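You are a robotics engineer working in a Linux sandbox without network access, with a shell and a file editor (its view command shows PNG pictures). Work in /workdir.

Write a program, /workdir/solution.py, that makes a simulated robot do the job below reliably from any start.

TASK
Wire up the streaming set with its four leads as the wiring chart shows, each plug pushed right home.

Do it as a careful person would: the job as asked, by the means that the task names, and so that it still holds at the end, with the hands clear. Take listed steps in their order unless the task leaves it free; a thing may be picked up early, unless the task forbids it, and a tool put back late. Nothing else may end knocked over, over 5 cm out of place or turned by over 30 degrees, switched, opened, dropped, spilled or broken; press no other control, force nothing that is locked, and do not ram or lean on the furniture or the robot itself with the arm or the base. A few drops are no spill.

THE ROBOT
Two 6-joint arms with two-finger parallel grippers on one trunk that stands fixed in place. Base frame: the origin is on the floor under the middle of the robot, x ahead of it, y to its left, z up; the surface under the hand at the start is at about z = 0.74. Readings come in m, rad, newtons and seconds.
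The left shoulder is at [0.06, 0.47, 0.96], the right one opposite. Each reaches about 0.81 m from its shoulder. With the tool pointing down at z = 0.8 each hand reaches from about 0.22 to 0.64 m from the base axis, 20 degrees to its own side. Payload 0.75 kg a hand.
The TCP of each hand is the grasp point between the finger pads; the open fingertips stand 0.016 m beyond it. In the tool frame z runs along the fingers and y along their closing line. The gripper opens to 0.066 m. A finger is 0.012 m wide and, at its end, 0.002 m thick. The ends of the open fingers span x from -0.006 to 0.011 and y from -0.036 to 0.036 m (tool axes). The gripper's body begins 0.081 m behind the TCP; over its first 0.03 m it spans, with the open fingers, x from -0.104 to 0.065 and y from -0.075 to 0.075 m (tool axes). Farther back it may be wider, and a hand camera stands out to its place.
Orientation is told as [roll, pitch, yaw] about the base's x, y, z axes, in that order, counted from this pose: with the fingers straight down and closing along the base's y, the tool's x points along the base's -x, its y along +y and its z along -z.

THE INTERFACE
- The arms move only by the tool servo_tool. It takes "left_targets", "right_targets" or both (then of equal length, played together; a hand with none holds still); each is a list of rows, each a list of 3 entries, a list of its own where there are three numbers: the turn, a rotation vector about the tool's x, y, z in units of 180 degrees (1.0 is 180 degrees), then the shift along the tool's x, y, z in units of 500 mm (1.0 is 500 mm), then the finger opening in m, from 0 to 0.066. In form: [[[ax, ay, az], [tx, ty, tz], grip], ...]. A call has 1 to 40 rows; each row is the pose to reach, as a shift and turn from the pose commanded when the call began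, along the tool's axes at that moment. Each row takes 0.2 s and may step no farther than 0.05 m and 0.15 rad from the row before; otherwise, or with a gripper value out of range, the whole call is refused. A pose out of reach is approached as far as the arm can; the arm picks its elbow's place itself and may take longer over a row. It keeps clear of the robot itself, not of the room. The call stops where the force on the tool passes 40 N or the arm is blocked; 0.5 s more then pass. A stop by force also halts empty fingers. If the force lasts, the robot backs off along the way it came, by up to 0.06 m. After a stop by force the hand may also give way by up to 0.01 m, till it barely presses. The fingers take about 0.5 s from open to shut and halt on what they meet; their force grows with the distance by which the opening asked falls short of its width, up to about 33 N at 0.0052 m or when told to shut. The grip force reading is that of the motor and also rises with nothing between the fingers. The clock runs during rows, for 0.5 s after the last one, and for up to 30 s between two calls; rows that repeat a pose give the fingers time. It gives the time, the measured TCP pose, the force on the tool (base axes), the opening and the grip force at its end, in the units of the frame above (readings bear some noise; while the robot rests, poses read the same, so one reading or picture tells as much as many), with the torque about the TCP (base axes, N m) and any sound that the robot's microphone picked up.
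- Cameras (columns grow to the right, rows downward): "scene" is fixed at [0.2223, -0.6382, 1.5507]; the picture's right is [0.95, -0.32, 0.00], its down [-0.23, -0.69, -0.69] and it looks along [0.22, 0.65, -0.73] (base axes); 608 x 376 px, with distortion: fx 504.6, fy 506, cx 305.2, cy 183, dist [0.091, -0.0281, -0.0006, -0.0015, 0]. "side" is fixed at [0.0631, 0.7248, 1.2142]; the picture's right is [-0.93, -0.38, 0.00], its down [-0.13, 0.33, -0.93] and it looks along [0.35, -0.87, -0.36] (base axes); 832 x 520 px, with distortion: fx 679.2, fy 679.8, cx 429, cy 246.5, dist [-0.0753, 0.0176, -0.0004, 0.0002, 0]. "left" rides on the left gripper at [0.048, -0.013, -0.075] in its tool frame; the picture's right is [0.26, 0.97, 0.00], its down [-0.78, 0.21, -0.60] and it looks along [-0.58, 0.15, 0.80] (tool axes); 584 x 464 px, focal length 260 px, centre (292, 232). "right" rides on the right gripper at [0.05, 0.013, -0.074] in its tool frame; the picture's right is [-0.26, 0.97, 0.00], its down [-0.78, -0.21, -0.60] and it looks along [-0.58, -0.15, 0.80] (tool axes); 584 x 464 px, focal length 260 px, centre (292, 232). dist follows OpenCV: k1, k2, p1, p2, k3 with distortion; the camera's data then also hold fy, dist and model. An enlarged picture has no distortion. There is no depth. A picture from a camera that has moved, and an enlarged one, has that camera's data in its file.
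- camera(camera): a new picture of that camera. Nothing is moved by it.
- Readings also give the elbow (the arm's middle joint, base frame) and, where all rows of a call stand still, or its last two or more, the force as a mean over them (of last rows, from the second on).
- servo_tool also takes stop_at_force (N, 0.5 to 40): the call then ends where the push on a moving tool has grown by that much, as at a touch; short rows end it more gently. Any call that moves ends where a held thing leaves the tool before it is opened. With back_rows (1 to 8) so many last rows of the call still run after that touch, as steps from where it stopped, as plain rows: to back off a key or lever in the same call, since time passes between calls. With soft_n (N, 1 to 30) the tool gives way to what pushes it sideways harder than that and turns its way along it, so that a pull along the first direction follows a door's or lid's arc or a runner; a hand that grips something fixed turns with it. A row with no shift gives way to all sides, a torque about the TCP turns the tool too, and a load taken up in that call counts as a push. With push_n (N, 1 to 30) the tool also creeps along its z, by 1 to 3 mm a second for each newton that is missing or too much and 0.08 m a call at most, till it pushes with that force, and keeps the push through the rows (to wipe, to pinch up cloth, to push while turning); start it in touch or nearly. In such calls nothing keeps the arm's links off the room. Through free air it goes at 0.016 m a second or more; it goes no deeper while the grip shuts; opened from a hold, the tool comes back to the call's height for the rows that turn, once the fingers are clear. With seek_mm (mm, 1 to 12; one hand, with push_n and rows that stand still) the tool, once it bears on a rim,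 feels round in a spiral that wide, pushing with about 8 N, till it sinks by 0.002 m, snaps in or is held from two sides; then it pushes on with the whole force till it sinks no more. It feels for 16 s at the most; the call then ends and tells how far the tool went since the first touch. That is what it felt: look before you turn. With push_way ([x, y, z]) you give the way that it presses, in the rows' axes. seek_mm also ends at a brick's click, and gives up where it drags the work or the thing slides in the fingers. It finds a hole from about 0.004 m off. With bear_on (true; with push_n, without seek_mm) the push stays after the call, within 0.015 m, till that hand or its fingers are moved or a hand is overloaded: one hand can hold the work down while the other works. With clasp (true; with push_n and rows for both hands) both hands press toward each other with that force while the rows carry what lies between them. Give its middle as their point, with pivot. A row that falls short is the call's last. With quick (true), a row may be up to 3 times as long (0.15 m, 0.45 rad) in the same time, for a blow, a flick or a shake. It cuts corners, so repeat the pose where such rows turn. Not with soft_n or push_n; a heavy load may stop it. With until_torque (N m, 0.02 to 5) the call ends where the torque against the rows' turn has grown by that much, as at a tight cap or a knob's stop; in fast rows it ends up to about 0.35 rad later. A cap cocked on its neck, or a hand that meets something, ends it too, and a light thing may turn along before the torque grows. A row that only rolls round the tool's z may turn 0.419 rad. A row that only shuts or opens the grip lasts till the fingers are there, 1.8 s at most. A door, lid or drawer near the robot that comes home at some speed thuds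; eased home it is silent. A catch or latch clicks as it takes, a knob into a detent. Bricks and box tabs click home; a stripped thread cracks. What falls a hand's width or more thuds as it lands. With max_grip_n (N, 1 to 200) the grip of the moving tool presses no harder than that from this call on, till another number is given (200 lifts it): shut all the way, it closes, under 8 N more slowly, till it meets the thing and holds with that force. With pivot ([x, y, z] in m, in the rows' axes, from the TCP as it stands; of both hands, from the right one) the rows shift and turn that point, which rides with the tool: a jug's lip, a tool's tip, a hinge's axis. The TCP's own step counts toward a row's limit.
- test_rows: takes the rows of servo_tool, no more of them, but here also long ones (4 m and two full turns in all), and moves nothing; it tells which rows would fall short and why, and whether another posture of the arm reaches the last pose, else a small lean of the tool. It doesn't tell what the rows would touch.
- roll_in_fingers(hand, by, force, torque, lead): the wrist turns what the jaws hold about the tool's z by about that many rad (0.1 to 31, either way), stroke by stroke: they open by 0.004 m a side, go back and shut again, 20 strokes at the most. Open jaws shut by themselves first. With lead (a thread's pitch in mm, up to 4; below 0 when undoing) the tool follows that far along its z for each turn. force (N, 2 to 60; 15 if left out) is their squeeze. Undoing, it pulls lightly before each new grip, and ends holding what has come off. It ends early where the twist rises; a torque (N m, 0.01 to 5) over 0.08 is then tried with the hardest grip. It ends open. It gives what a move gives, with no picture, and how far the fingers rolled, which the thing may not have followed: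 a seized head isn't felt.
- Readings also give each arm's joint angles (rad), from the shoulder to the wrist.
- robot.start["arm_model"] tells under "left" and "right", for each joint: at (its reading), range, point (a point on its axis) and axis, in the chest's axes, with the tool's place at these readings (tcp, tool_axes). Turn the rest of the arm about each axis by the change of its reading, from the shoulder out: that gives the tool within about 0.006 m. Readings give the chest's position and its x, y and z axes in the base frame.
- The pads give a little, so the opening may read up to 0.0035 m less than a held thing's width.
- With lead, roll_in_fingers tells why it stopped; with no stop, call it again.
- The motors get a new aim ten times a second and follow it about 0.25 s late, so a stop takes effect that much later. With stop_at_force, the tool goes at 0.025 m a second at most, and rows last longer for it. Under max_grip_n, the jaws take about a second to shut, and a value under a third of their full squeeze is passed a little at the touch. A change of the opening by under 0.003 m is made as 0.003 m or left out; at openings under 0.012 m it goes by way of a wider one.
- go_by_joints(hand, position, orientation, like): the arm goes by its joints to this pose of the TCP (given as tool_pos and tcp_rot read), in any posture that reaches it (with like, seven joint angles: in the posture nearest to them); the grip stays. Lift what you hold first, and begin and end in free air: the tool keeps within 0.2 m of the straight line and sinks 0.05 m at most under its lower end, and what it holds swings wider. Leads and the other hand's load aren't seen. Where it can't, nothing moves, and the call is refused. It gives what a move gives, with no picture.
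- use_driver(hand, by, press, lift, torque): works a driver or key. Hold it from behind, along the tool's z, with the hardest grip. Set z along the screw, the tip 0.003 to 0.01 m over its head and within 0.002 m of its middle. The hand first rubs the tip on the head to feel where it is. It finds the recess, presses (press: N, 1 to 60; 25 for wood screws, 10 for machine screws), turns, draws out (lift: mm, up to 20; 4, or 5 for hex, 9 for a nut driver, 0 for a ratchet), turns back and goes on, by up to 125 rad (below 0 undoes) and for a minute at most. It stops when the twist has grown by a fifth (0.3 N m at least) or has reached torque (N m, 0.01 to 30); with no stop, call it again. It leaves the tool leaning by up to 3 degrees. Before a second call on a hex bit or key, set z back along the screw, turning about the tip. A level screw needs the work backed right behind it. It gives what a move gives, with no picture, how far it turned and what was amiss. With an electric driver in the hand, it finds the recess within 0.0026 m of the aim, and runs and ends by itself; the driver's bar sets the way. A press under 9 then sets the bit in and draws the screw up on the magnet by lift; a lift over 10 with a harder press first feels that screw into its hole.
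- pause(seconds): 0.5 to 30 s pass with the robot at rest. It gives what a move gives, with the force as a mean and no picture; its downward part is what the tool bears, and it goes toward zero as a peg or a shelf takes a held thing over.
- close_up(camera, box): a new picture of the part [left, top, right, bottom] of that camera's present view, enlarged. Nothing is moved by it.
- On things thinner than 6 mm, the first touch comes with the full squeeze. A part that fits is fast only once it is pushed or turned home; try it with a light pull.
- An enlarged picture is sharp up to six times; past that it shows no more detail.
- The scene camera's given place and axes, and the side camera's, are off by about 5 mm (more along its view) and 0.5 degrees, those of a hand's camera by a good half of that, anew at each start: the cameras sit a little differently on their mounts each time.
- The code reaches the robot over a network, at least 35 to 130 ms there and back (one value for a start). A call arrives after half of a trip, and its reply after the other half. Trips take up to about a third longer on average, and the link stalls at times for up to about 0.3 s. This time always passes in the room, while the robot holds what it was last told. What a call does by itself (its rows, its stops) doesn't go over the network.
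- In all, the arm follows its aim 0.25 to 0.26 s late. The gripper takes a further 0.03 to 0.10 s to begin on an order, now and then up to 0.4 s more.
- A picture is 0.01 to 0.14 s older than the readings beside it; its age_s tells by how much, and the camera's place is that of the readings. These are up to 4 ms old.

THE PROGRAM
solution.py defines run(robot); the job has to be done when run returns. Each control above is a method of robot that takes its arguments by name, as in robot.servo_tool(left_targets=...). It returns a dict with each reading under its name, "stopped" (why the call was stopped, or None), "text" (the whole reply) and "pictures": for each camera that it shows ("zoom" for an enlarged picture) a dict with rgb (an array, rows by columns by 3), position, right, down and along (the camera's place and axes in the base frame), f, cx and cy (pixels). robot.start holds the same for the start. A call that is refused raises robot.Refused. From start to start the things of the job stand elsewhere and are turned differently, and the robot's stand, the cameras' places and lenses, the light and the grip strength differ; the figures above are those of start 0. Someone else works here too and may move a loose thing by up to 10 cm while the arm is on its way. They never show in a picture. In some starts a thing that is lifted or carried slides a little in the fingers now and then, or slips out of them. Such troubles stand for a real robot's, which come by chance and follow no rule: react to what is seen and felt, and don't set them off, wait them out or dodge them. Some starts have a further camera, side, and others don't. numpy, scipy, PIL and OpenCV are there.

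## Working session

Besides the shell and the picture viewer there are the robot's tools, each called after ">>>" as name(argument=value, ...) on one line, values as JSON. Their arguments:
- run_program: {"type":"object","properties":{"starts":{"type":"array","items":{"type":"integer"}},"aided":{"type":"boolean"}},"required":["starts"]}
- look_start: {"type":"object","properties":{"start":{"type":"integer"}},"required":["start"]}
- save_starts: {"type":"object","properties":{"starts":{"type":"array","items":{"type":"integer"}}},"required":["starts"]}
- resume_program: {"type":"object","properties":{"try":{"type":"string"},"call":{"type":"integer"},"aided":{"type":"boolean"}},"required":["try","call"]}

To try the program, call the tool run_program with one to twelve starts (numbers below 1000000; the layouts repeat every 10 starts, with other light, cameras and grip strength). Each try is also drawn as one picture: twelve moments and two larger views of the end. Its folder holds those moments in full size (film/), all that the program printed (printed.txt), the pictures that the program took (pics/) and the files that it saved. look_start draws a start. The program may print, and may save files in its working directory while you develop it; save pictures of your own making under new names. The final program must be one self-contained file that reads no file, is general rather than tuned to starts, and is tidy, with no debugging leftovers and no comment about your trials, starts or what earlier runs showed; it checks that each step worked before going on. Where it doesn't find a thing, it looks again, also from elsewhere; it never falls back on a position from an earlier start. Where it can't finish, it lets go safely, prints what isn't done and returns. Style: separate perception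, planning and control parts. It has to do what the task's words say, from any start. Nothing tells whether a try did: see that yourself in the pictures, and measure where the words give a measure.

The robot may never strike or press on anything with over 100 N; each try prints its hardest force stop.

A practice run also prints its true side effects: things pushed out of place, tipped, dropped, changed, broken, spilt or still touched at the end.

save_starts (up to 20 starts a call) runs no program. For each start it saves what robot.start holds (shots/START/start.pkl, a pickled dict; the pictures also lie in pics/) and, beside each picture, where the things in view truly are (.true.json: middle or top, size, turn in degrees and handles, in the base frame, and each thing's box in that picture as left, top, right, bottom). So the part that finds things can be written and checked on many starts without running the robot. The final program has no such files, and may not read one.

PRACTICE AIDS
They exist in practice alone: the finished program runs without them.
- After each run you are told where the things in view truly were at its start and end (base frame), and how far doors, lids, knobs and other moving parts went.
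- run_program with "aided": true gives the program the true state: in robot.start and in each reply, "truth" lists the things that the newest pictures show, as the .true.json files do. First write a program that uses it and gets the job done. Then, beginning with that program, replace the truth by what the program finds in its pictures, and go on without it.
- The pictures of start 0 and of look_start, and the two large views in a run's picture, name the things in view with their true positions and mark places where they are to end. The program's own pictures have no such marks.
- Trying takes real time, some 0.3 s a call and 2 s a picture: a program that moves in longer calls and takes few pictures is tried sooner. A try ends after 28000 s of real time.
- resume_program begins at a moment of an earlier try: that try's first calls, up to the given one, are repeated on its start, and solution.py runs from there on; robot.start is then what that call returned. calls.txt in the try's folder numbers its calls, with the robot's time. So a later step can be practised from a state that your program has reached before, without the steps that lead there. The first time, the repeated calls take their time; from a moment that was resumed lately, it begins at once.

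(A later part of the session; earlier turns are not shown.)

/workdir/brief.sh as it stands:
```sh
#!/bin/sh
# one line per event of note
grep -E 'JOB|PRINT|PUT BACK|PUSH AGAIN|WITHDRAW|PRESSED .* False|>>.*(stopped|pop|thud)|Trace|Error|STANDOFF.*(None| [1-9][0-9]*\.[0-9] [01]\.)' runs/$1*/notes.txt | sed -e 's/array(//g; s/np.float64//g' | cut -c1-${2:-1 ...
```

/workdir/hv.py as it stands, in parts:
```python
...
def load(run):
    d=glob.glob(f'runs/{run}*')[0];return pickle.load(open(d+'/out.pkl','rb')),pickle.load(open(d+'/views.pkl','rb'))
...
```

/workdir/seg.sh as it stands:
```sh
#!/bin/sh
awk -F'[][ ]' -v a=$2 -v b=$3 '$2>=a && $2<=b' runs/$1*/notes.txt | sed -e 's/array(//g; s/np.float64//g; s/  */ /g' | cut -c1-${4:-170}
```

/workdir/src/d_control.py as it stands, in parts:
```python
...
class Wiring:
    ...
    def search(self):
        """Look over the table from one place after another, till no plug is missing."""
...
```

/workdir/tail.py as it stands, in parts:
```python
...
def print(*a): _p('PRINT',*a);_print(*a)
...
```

View /workdir/v/a.png

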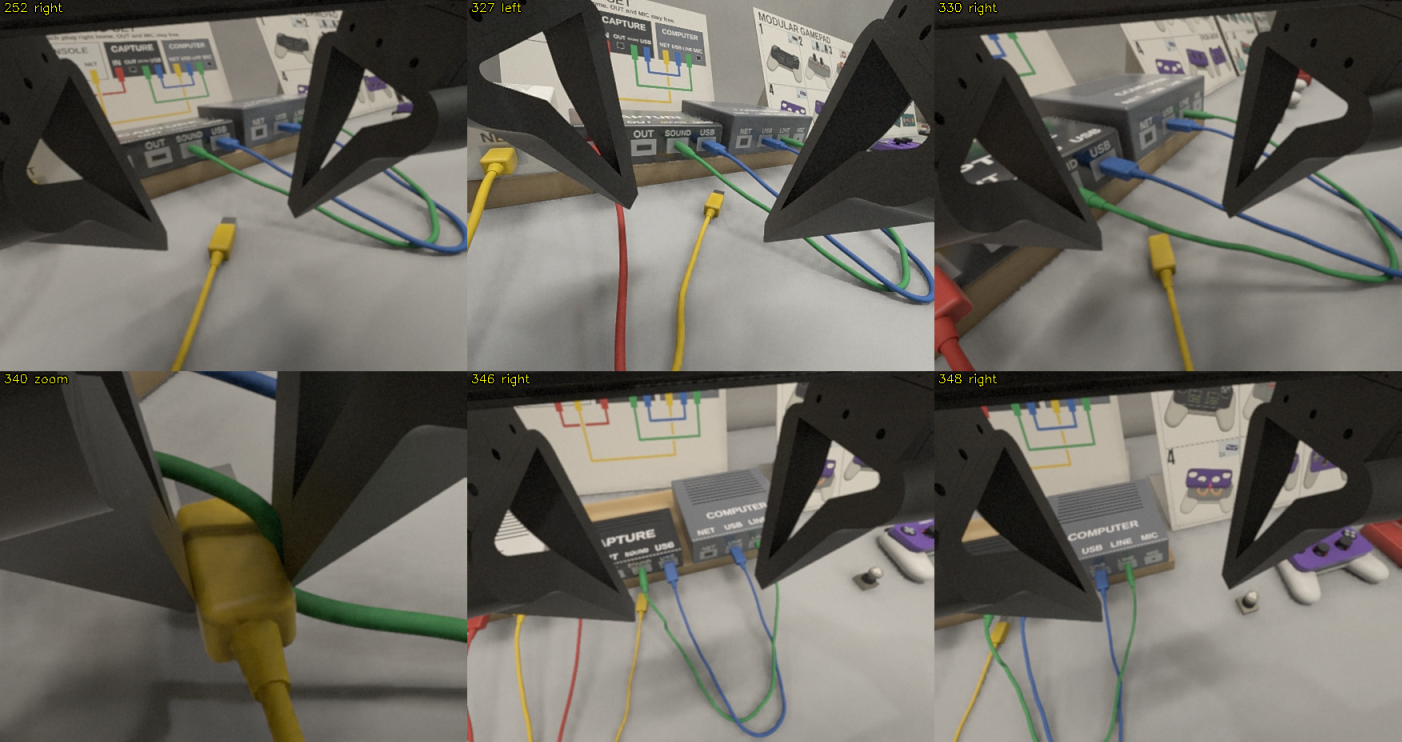

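```bash
cd /workdir; for s in 100 101 102 103 104 105 106 107 108 109 111; do echo "== $s"; ./brief.sh 020_start$s 110 | grep -v -E "JOB \('|JOB None|All eight"; done; python - <<'E'
import glob,re,collections,numpy as np
G=collections.defaultdict(list)
for f in sorted(glob.glob('runs/019*/notes.txt')+glob.glob('runs/020*/notes.txt')):
    kind=None
    for l in open(f):
        m=re.search(r"JOB .*'([vnsu])\(",l)
        if m: kind=m.group(1)
        if 'PUSH AGAIN' in l: kind='again'
        m=re.search(r"grip 0.0 (\S+) (\S+)",l)
        if m: G[kind].append(round(float(m.group(1))*1e3,1))
for k,v in G.items(): print(k,sorted(collections.Counter(v).items()))
E
```

```text
== 100
== 101
== 102
[161 154s] JOB (('MOVE', [-136.2,   -2.1,  -40.3,    0. ,    0. ,   -8.5])), 'left', [-21.3, -27. ]), 29, 'n(-
[258 250s] PRINT Setback: the video plug sits badly in the fingers.
[258 250s] PUT BACK
[319 320s] PRINT Setback: the video plug sits badly in the fingers.
[319 320s] PUT BACK
== 103
[127 120s]  PRESSED True False
[133 127s]  STANDOFF computer LINE 4.1 0.91 [-4.1 -0.  -0.4  0.6  0.2 -0.5]
[133 127s] PUSH AGAIN computer LINE
== 104
[147 132s]  PRESSED True False
[153 137s]  STANDOFF computer LINE 4.5 0.86 [-4.5 -0.  -0.6  0.5  0.5 -0.5]
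[153 137s] PUSH AGAIN computer LINE
[175 156s] JOB (('MOVE', [ -60.2, -137.3,  -42.1,    0. ,    0. ,   -8.8])), 'right', [-35.3, -40. ]), 30, 'u(
== 105
[170 164s]  PRESSED True False
[176 169s]  STANDOFF computer LINE 5.9 0.92 [-5.9  0.1 -0.4  0.   0.4 -1. ]
[176 169s] PUSH AGAIN computer LINE
[364 338s]    >> ['stopped in row 3 (left hand): the force on the tool passed its limit at 40 N (the readings 
[365 338s]  PRESSED True False
== 106
[159 145s]  PRESSED True False
[165 150s]  STANDOFF computer LINE 6.4 0.95 [-6.4  0.2 -0.5  0.6  0.3 -1.3]
[165 150s] PUSH AGAIN computer LINE
[224 199s]  PRESSED True False
[230 204s]  STANDOFF computer NET 5.9 0.95 [-5.9 -0.1 -0.2  1.   2.7  1.1]
[230 204s] PUSH AGAIN computer NET
[337 298s]    >> ['stopped in row 3 (left hand): the force on the tool passed its limit at 40 N (the readings 
[338 298s]  PRESSED True False
== 107
[128 118s]  PRESSED True False
[134 123s]  STANDOFF computer LINE 4.6 0.94 [-4.6  0.1 -0.5  0.4  0.5 -0.7]
[134 123s] PUSH AGAIN computer LINE
== 108
== 109
[89 84s]  PRESSED True False
[95 89s]  STANDOFF computer LINE 5.6 0.94 [-5.6  0.4 -0.8  0.1  0.9 -1.5]
[95 89s] PUSH AGAIN computer LINE
[290 267s]  PRESSED False False
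[290 267s]  WITHDRAW
== 111
[124 118s]  PRESSED True False
u [(14.7, 2), (14.8, 19), (14.9, 9), (15.0, 6), (15.3, 1)]
s [(8.3, 1), (8.4, 6), (8.6, 16), (8.7, 11), (8.8, 3)]
n [(3.8, 1), (10.3, 1), (13.7, 6), (13.8, 6), (13.9, 13), (14.0, 7), (14.1, 7), (15.6, 2)]
v [(18.6, 1), (18.7, 10), (18.8, 6), (18.9, 5), (19.0, 13), (19.1, 1), (19.2, 3)]
again [(8.6, 4), (8.7, 4), (8.8, 2), (9.0, 1), (14.1, 1), (14.8, 1)]
```

```bash
cd /workdir; ./seg.sh 020_start105 343 374 130 | grep -E 'nudge|PRESS|STAND|>>'; ./seg.sh 020_start106 318 346 130| grep -E 'nudge|PRESS|STAND|>>'; ./seg.sh 020_start111 118 131 130| grep -E 'nudge|PRESS|STAND|>>|held'; ./seg.sh 020_start102 254 258 130| grep -E 'held';./seg.sh 020_start102 315 319 130| grep -E 'held'
```

```text
[344 324s] nudge [ 1.1 -0.6 0. ] 3.5 tip [ 2.8 0.9 -1. ] [-0.1 0.3 -0.1] F [-12.3, 4.6, -2.1] pinch [ 0.9 -0.9] -16.4
[346 325s] nudge [ 1.2 -0.3 0. ] 1.5 tip [ 3.2 0.8 -1. ] [-0.1 0.4 -0.2] F [-12.7, 5.4, -1.8] pinch [ 0.9 -0.8] -16.3
[348 326s] nudge [ 0.7 -0.3 0.1] 3.5 tip [ 5.2 0.7 -1.1] [-0.1 0.3 -0.2] F [-19.2, 6.8, -4.4] pinch [ 0.8 -1. ] -16.5
[350 327s] nudge [ 1.5 -0.2 -0. ] 1.5 tip [ 7.8 0.6 -0.7] [-0.3 -0.6 -0.5] F [-14.2, 3.7, -5.3] pinch [ 0.9 -0.9] -16.4
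[352 329s] nudge [ 3.2 -0.3 -0. ] 1.5 tip [ 9.5 0.8 -0.2] [-0.3 0. -0.5] F [-20.7, 6.4, -7.2] pinch [ 1. -0.2] -16.2
[354 330s] nudge [ 0. -0.2 -0. ] 1.5 tip [ 9.6 0.8 -0.8] [-0.3 0.9 -0.5] F [-25.0, 8.2, -3.9] pinch [ 1. -0.4] -16.2
[356 332s] nudge [ 0. -0.3 -0. ] 3.5 tip [ 9.5 0.8 -0.8] [-0.3 1.3 -0.5] F [-26.9, 8.3, -4.4] pinch [ 1.1 -0.3] -16.1
[358 333s] nudge [ 0. -0.4 -0. ] 0.5 tip [ 9.8 0.9 -0.9] [-0.3 1.3 -0.3] F [-26.6, 6.3, -4.5] pinch [ 1. -0.3] -16.1
[360 335s] nudge [ 2. -0.4 -0. ] 0.0 tip [ 9.8 0.9 -0.9] [-0.3 1.3 -0.2] F [-31.4, 9.7, -2.9] pinch [ 1. -0.4] -16.1
[362 336s] nudge [ 2. -0.4 -0. ] 0.0 tip [ 9.8 0.9 -1.1] [-0.2 1.3 -0.2] F [-36.3, 13.5, -0.6] pinch [ 1. -0.5] -16.1
[364 338s] >> ['stopped in row 3 (left hand): the force on the tool passed its limit at 40 N (the readings are from after the stop
[364 338s] nudge [ 2. -0.4 -0. ] 0.0 tip [ 9.3 0.2 -1. ] [ 0.3 1.3 -0.2] F [-0.4, -0.6, 1.4] pinch [ 0.3 -0.4] -16.1
[365 338s] PRESSED True False
[371 343s] STANDOFF console VIDEO -0.8 1.0 [ 0.8 0.2 -0.6 0.8 1.3 0.2]
[374 344s] STANDOFF console VIDEO -0.8 0.99 [ 0.8 0.2 -0.7 0.8 1.3 0.2]
[318 285s] nudge [0.1 0.1 0.9] 0 tip [-0.7 0.5 -1.4] [ 0.5 0. -0.1] F [-5.1, 6.3, -0.1] pinch [ 0.5 -1.4] -15.5
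[318 285s] PRESS [-0.7 0.5 -1.4]
[319 286s] nudge [ 0.8 -0.1 0.8] 3.5 tip [ 1.3 0.9 -0.8] [ 0.5 -0.1 -0.4] F [-5.4, 3.5, -1.5] pinch [ 1.1 -0.9] -15.5
[321 288s] nudge [ 2. -0.2 -0. ] 1.5 tip [ 1.7 0.4 -0.5] [ 0.4 -0.3 -0.8] F [-11.1, 8.6, -0.8] pinch [ 0.7 -0.7] -15.5
[323 289s] nudge [ 0.5 -0.4 -0. ] 3.5 tip [ 4.1 -0.1 -0.7] [ 0.4 -0.3 -0.8] F [-15.6, 10.4, -1.7] pinch [ 0.2 -0.9] -15.5
[325 290s] nudge [ 2.3 -0. 0.3] 1.5 tip [ 5. -0.3 -0.7] [ 0.8 -0. -1.1] F [-18.7, 11.9, -2.4] pinch [ 0.2 -0.7] -15.5
[327 291s] nudge [ 0.5 -0. 0.1] 3.5 tip [ 5.4 -0.4 -0.6] [ 1.1 -0. -1.5] F [-18.8, 7.9, -2.2] pinch [ 0.2 -0.6] -15.4
[329 293s] nudge [ 0.7 -0. 0.1] 3.5 tip [ 5.8 -0.9 -1. ] [ 1.2 0.2 -1.7] F [-24.6, 11.1, -2.9] pinch [-0.2 -0.9] -15.4
[331 294s] nudge [ 0.4 -0. 0.2] 3.5 tip [ 8.3 -0.7 -0.9] [ 1.2 0.5 -1.8] F [-27.9, 11.6, -5.5] pinch [ 0.1 -0.7] -15.4
[333 295s] nudge [ 2.6 -0. -0. ] 1.5 tip [10. -0.7 -0.9] [ 1.2 1.3 -2. ] F [-27.2, 7.5, -5.3] pinch [ 0.2 -0.3] -15.4
[335 297s] nudge [ 2. -0.1 -0. ] 0.0 tip [10.1 -0.9 -1.4] [ 1.5 2.7 -1.9] F [-34.7, 15.5, -3.4] pinch [-0.1 -0.3] -15.2
[337 298s] >> ['stopped in row 3 (left hand): the force on the tool passed its limit at 40 N (the readings are from after the stop
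[337 298s] nudge [ 2. -0. -0.] 0.0 tip [ 9.5 -0.3 -0.8] [ 1.9 3.2 -1.1] F [-4.1, 6.5, 0.4] pinch [0.2 0.6] -15.0
[338 298s] PRESSED True False
[344 304s] STANDOFF capture IN -0.3 0.98 [ 0.3 0.2 -0.1 1.2 3.1 -0.9]
[118 113s] held 0.99 [-0.1 0. 0.1 -0.4 0. -0.1] in set [ -4.8 -214.6 0.4 0.4 4.4 -0.2]
[119 115s] nudge [ 0.7 0.2 -0.8] 3.5 tip [13.2 -0.7 -0.8] [ 0.5 3.7 -0. ] F [-23.5, -4.1, -1.5] pinch [-0.7 1. ] -14.1
[120 115s] held 1.0 [-0.4 -0.1 0. -0. -0.6 -0.2] in set [ 0.9 -214.6 0.4 0.6 2.9 -0.1]
[121 116s] nudge [ 4.3 0.2 -0.6] 1.5 tip [14.9 -0.7 -1. ] [ 0.7 3.1 -0.5] F [-33.3, -5.8, 0.9] pinch [-0.4 0.5] -13.7
[122 116s] held 0.81 [-0.1 0.3 0.7 0.2 -2.7 0.8] in set [ 1.5 -214.4 0.8 1. 0.5 0.2]
[123 118s] nudge [ 0. 0.1 -0.4] 3.5 tip [18.5 -0.4 1.2] [1.3 0.2 0.2] F [-31.1, -4.1, -0.7] pinch [-0.5 1.3] -13.5
[124 118s] held 0.87 [-4. -0.2 -1.2 0.2 1.8 -0.6] in set [ 1. -214.6 0.4 1.5 2.1 -0.4]
[124 118s] PRESSED True False
[130 123s] STANDOFF computer LINE -1.4 1.0 [ 1.4 -0.3 -0.4 0.4 1.6 -0.5]
[258 250s] held 1.0 [ -1.8 0. -4.3 0.5 -12.2 0.3] in set [-46.5 282.9 -16.2 0.6 -12.3 30.1]
[316 316s] held 0.96 [-2.8 -0.6 1.7 0.3 -1.2 -2. ] in set [-77.1 273.5 -10.5 -0. -1.7 51. ]
[319 320s] held 1.0 [ -0.1 0.5 -2.3 -0.5 -21.4 2.4] in set [-29.5 161.8 -4.1 -0.3 -21. 2. ]
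```

```bash
cd /workdir; ./seg.sh 020_start112 253 326 100 | grep -E 'plugs|ENTER|JOB'; python - <<'E'
import glob,re
# jumps of loose plugs between sightings
for f in sorted(glob.glob('runs/019*/notes.txt')+glob.glob('runs/020*/notes.txt')):
    job=None;out=[]
    for l in open(f):
        m=re.search(r"^\[(\d+).*JOB .*'([vnsu])\((-?\d+),(-?\d+),(-?\d+)",l)
        if m: job=m.groups();continue
        if job and '  loose' in l:
            c=[(((int(x)-int(job[2]))**2+(int(y)-int(job[3]))**2)**.5,x,y,a) for k,x,y,a in re.findall(r"([vnsu])\((-?\d+),(-?\d+),(-?\d+)",l) if k==job[1]]
            if not c or min(c)[0]>18: out.append(f"{job[0]}:{job[1]}{job[2:]}->{min(c)[1:] if c else None}".replace("'",""))
            job=None
    print(f[5:-10],*out)
E
```

```text
[253 237s] JOB ('capture IN', 'left', [-22., -22.]), 34, 'v(-61,225,-4|0.31)') cpu 0.0
[256 244s] plugs v(-61,224,-4|1.00) v(-57,280,-4|1.00)
[262 250s] ENTER capture IN
[288 272s] JOB ('console VIDEO', 'left', [-20.7, -17. ]), 34, 'v(-57,280,-4|1.00)') cpu 0.0
[290 275s] plugs v(-55,276,32|0.96)
[297 284s] ENTER console VIDEO
[325 306s] JOB (('MOVE', [-112. , -125.2, -40.3, 0. , 0. , -21.6])), 'left', [-21.3, -27. ]), 29, 'n
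019_start3
019_start5
019_start6
019_start7
019_start8 153:s(-96, -41, -9)->None
019_start9 227:n(-75, 71, -12)->(-50, 83, 21) 265:v(-66, 178, 37)->(-81, 160, 44)
020_start100
020_start101
020_start102 267:n(-142, -4, -25)->(-122, -36, -70)
020_start103
020_start104 98:s(-79, -96, 7)->(-39, -106, 3) 173:u(-53, -156, -36)->(-21, -155, -18)
020_start105
020_start106
020_start107
020_start108
020_start109 228:n(-75, 71, -12)->(-52, 82, 18) 265:v(-66, 178, 35)->(-78, 164, 42) 316:n(-53, 82, 18)->(-75, 87, 33)
020_start111
020_start112 325:n(-116, -8, -43)->(-67, -50, -44)
```

```bash
cd /workdir; python - <<'E'
import pickle,numpy as np,glob,re
L=pickle.load(open('runs/020_start112/out.pkl','rb'))
print(L[0][2]['arm_model']['right']['range'])
for c in (251,329,332,334,339):
    r=L[c][2];print(c,r['right_joint angles'],r['right_tool_pos'],r['right_elbow'],[l for l in r['text'].split('\n') if 'short' in l or 'reach' in l])
n=0
for f in sorted(glob.glob('runs/019*/notes.txt')+glob.glob('runs/020*/notes.txt')):
    L=None
    for l in open(f):
        m=re.search(r"^\[(\d+).*go (\w+) \[(.*?)\] err \[(.*?)\]",l)
        if m:
            e=np.array(m.group(4).split(),float)
            if np.linalg.norm(e[:3])>8:
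                L=L or pickle.load(open(f.replace('notes.txt','out.pkl'),'rb'))
                print(f[5:-10],m.group(1),m.group(2),np.array(m.group(3).split(),float).round(),e[:3],L[int(m.group(1))][2][m.group(2)+'_joint angles'])
E
```

```text
[[-3.05433, 3.05433], [-1.81514, 1.22173], [0.0, 0.0], [0.03491, 3.10669], [-3.05433, 3.05433], [-1.8326, 2.19911], [-3.05433, 3.05433]]
251 [1.251, 0.995, 0.0, 0.916, -0.6, 1.271, 1.609] [0.3412, 0.0374, 0.8047] [0.1489, -0.1999, 1.073] []
329 [1.045, 1.114, 0.0, 0.607, -0.387, 1.499, 1.723] [0.4151, -0.0074, 0.8091] [0.2079, -0.214, 1.039] []
332 [1.028, 1.15, 0.0, 0.62, -0.389, 1.433, 1.77] [0.4257, -0.0093, 0.7845] [0.2139, -0.2151, 1.0279] []
334 [1.021, 1.173, 0.0, 0.63, -0.389, 1.405, 1.763] [0.4278, -0.0133, 0.7677] [0.2171, -0.2149, 1.022] []
339 [1.026, 1.152, 0.0, 0.621, -0.379, 1.468, 1.756] [0.421, -0.0159, 0.7829] [0.214, -0.215, 1.0282] []
019_start3 101 right [-117.  -47.   24.    0.  -26.   -4.] [-3.4 -5.4 -8.3] [1.049, 0.63, 0.0, 1.604, -0.599, 0.81, 1.503]
019_start3 215 left [-123.   52.   22.    2.  -28.    3.] [ -1.4   8.7 -12.6] [1.114, 0.77, 0.0, 1.368, -0.62, 0.983, 1.506]
019_start5 170 right [-115.   41.   23.    2.  -26.   10.] [-1.4 -5.5 -8.1] [1.1, 0.803, 0.0, 1.264, -0.487, 0.857, 1.288]
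019_start6 186 right [-131.    7.   22.    2.  -27.   -5.] [-1.5 -4.4 -8.5] [1.136, 0.759, 0.0, 1.37, -0.606, 0.934, 1.463]
019_start6 227 left [-113.   36.   24.    1.  -26.   40.] [ -1.7   4.2 -11.5] [1.084, 1.049, 0.0, 0.777, -0.394, 1.515, 1.855]
019_start8 247 left [-99.  90.  24.   1. -26.  48.] [ 0.3  6.2 -8.3] [1.045, 0.92, 0.0, 1.04, -0.489, 1.412, 2.044]
019_start9 117 right [-113.  -30.   24.    0.  -26.   -9.] [-2.5 -5.6 -8.1] [1.087, 0.717, 0.0, 1.436, -0.613, 0.942, 1.606]
019_start9 229 left [-110.   78.   22.   -0.  -28.  -12.] [ -3.1   6.3 -10.4] [1.035, 0.642, 0.0, 1.607, -0.628, 0.682, 1.227]
020_start100 11 right [-140.  -50.  180.    0.  -27.    0.] [-0.4  4.2 -9.5] [1.115, 0.445, 0.0, 1.351, -0.463, 1.18, 1.244]
020_start100 204 left [-77.  63.  22.   0. -27. -14.] [ -3.9   7.2 -12.7] [0.995, 0.707, 0.0, 1.47, -0.524, 0.689, 1.154]
020_start101 201 right [-133.   43.   23.    1.  -26.   -9.] [-0.9 -5.9 -7.4] [1.082, 0.599, 0.0, 1.663, -0.586, 0.796, 1.682]
020_start101 238 right [-134.  139.   24.    0.  -27.   15.] [-1.7 -4.6 -9.6] [1.141, 0.75, 0.0, 1.374, -0.504, 0.759, 1.237]
020_start101 275 left [-148.  194.   24.   -0.  -27.   15.] [-2.5  6.7 -8.4] [1.131, 0.656, 0.0, 1.562, -0.63, 0.974, 1.695]
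020_start102 163 left [-124.   47.   23.   -1.  -26.  -17.] [-0.   3.6 -7.5] [1.016, 0.55, 0.0, 1.751, -0.567, 0.552, 1.218]
020_start102 269 right [-175.   10.   22.    1.  -28.  -26.] [  1.   -6.2 -16. ] [1.285, 1.033, 0.0, 0.855, -0.588, 1.354, 1.721]
020_start103 229 left [-123.   54.   22.    2.  -28.    1.] [ -3.2   5.9 -10.9] [1.115, 0.759, 0.0, 1.384, -0.621, 0.958, 1.494]
020_start104 11 right [-140.  -50.  180.    0.  -27.    0.] [-2.1  1.5 -7.6] [1.115, 0.431, 0.0, 1.367, -0.461, 1.175, 1.248]
020_start104 59 right [-36. -39.  36.  -2. -28.   4.] [-5.8 -1.3 -5.4] [0.937, 0.745, 0.0, 1.337, -0.579, 0.866, 1.3]
020_start104 274 left [-127.   38.   22.    2.  -27.    2.] [ -1.2   5.5 -12.1] [1.152, 0.794, 0.0, 1.318, -0.595, 0.956, 1.421]
020_start105 238 right [-110.   40.   21.    1.  -24.   10.] [ -2.2  -5.7 -10.5] [1.086, 0.838, 0.0, 1.203, -0.44, 0.913, 1.248]
020_start105 241 right [-97.  45. -12.  -0. -27.   9.] [6.3 2.9 5. ] [1.075, 0.922, 0.0, 1.122, -0.513, 0.864, 1.326]
020_start106 186 right [-131.    8.   22.    1.  -28.   -5.] [-0.5 -4.5 -8.3] [1.143, 0.775, 0.0, 1.349, -0.621, 0.96, 1.48]
020_start106 189 right [-112.    6.  -12.    0.  -27.   -4.] [1.8 5.2 6.6] [1.098, 0.84, 0.0, 1.283, -0.595, 0.906, 1.412]
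020_start106 260 left [-127.   65.   22.   -1.  -28.   -4.] [-1.5  5.6 -7.1] [1.072, 0.654, 0.0, 1.555, -0.572, 0.789, 1.401]
020_start107 231 left [-166.   54.   22.    0.  -28.   32.] [ 0.   6.3 -9.6] [1.187, 0.826, 0.0, 1.237, -0.494, 1.265, 1.965]
020_start108 134 right [-129.  -37.   23.    0.  -27.   -9.] [-5.4 -7.8 -6. ] [1.084, 0.661, 0.0, 1.545, -0.595, 0.927, 1.662]
020_start108 137 right [-97. -62. -12.   0. -27.  76.] [4.5 7.  4.1] [0.735, 0.644, 0.0, 1.693, 0.667, 0.49, -1.077]
020_start108 221 right [ -37. -131.   38.    1.  -28.    0.] [-7.1  3.8 -0.8] [0.798, 0.529, 0.0, 1.719, -0.614, 0.644, 1.316]
020_start108 226 left [-114.  112.   22.    2.  -28.   11.] [ -2.5   3.  -10.4] [1.073, 0.668, 0.0, 1.564, -0.675, 0.92, 1.693]
020_start109 119 right [-112.  -30.   24.   -0.  -26.  -10.] [ -5.1  -4.6 -10.9] [1.089, 0.719, 0.0, 1.443, -0.613, 0.93, 1.611]
020_start109 230 left [-110.   78.   21.    0.  -29.  -12.] [-4.6  7.6 -7.4] [1.038, 0.63, 0.0, 1.62, -0.639, 0.686, 1.241]
020_start111 11 right [-140.  -50.  180.    0.  -27.    0.] [-0.9 -4.7 -7.3] [1.107, 0.417, 0.0, 1.386, -0.457, 1.173, 1.246]
020_start111 140 right [-48. -76.  12.  -0. -13.   1.] [ 0.2 -4.3 -7. ] [0.663, 0.541, 0.0, 1.751, -0.209, 0.66, 0.862]
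020_start111 164 right [-136.   38.   22.    1.  -26.    5.] [-2.5 -6.7 -8.9] [1.063, 0.531, 0.0, 1.801, -0.637, 0.611, 1.503]
020_start111 167 right [-118.   39.  -12.   -0.  -27.    6.] [4.6 4.4 5.9] [1.031, 0.621, 0.0, 1.724, -0.695, 0.567, 1.543]
020_start111 275 left [-148.  193.   24.   -0.  -27.   15.] [ -3.9   4.3 -10.3] [1.136, 0.663, 0.0, 1.555, -0.625, 0.97, 1.698]
020_start112 195 left [-124.   47.   22.   -2.  -26.  -16.] [ 0.5  4.4 -8.7] [1.009, 0.548, 0.0, 1.758, -0.56, 0.541, 1.229]
020_start112 251 right [-156.    8.   23.    1.  -27.  -19.] [  0.1  -6.7 -13.4] [1.251, 0.995, 0.0, 0.916, -0.6, 1.271, 1.609]
020_start112 329 right [-83. -35.  28.   1. -17. -45.] [ -0.5  -3.8 -10.9] [1.045, 1.114, 0.0, 0.607, -0.387, 1.499, 1.723]
020_start112 339 right [-76. -42.   4.   0. -17. -46.] [ -2.4  -5.3 -13.7] [1.026, 1.152, 0.0, 0.621, -0.379, 1.468, 1.756]
020_start112 349 right [-72. -15.  24.  -0. -26. -15.] [-2.4 -1.3 -8.6] [1.103, 1.056, 0.0, 0.77, -0.572, 1.257, 1.37]
020_start112 354 right [-44. -24. -30.  -0. -27. -13.] [-4.7 10.4 10.2] [1.066, 1.131, 0.0, 0.745, -0.592, 1.131, 1.347]
020_start112 355 right [-44. -24. -30.  -0. -27. -13.] [-4.2  9.7  9.7] [1.066, 1.121, 0.0, 0.768, -0.602, 1.115, 1.354]
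020_start112 356 right [-44. -24. -30.  -0. -27. -13.] [-3.8  8.8  9.6] [1.065, 1.133, 0.0, 0.744, -0.595, 1.134, 1.34]
020_start112 357 right [-44. -24. -30.  -0. -27. -13.] [-2.9  8.3  9.4] [1.063, 1.127, 0.0, 0.752, -0.597, 1.127, 1.351]
020_start112 358 right [-66. -12.  15.   1. -28. -13.] [ 12.1 -30.5 -41.7] [1.044, 1.089, 0.0, 0.841, -0.572, 1.164, 1.356]
020_start112 359 right [-130.  -86.  160.    0.    0.   -1.] [ 5.3 -6.1  1.5] [0.951, 0.574, 0.0, 1.107, -0.101, 1.447, 0.876]
020_start112 364 right [-45. -39. -12.   0. -27. -23.] [-2.   7.7  7.9] [1.054, 1.117, 0.0, 0.716, -0.588, 1.25, 1.468]
020_start112 366 right [-36. -43. -30.   0. -27. -23.] [-4.9 10.6 10.4] [1.045, 1.136, 0.0, 0.733, -0.6, 1.199, 1.475]
020_start112 367 right [-36. -43. -30.   0. -27. -23.] [-3.1 10.   8.7] [1.04, 1.155, 0.0, 0.696, -0.59, 1.22, 1.464]
020_start112 368 right [-36. -43. -30.   0. -27. -23.] [-3.2  6.7  6.2] [1.04, 1.147, 0.0, 0.723, -0.599, 1.21, 1.478]
020_start112 371 right [-49. -38.   3.  -0. -27. -22.] [  2.5 -10.2 -21. ] [1.033, 1.127, 0.0, 0.738, -0.567, 1.271, 1.456]
020_start112 375 right [-59. -43.  16.  -3. -26. -23.] [  3.7 -10.5 -18.4] [1.038, 1.086, 0.0, 0.763, -0.553, 1.323, 1.454]
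020_start112 376 right [-130.  -86.  160.    0.    0.   -1.] [  8.9 -10.5   5.1] [0.941, 0.579, 0.0, 1.087, -0.105, 1.477, 0.887]
020_start112 384 left [-76. -29.  15.   0. -40. -29.] [ -3.8   7.  -16.5] [1.03, 0.742, 0.0, 1.539, -0.927, 0.405, 1.365]
020_start112 389 left [-40. -48. -31.  -0. -40. -27.] [ 4.1 -0.4  7.8] [0.988, 0.908, 0.0, 1.302, -0.878, 0.414, 1.307]
020_start112 396 left [-74. -38.   8.  -0. -40. -27.] [ -6.3   4.  -15.7] [1.044, 0.778, 0.0, 1.496, -0.946, 0.415, 1.412]
020_start112 409 left [-77. -30.  24.   0. -27. -32.] [ -1.    5.9 -10.9] [0.986, 0.763, 0.0, 1.339, -0.335, 0.648, 0.721]
020_start112 418 left [-57. -34.   1.   0. -27. -37.] [ -7.1   2.8 -15. ] [0.953, 0.845, 0.0, 1.281, -0.246, 0.581, 0.538]
020_start112 419 left [-110. -110.   -8.    0.  -27.  -16.] [52.2 40.1  0.1] [1.054, 1.073, 0.0, 0.805, -0.454, 0.998, 1.119]
020_start112 422 left [-90. -66. -14.   3. -27. -10.] [20.  12.4  1.8] [1.066, 1.0, 0.0, 0.974, -0.517, 0.935, 1.23]
020_start112 423 left [-111.   -0.   -8.    0.  -27.   -0.] [-25.9 -17.2  -1.2] [1.141, 0.782, 0.0, 1.393, -0.572, 0.812, 1.52]
020_start112 446 right [ -97. -105.   26.    0.  -24.  -55.] [-1.3 -1.9 -9.3] [1.033, 0.883, 0.0, 1.098, -0.489, 1.358, 1.988]
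020_start112 562 right [-61. -62.  -0.  -0. -27. -31.] [ 2.  -5.9 -6.6] [1.042, 1.025, 0.0, 0.913, -0.6, 1.253, 1.642]
```

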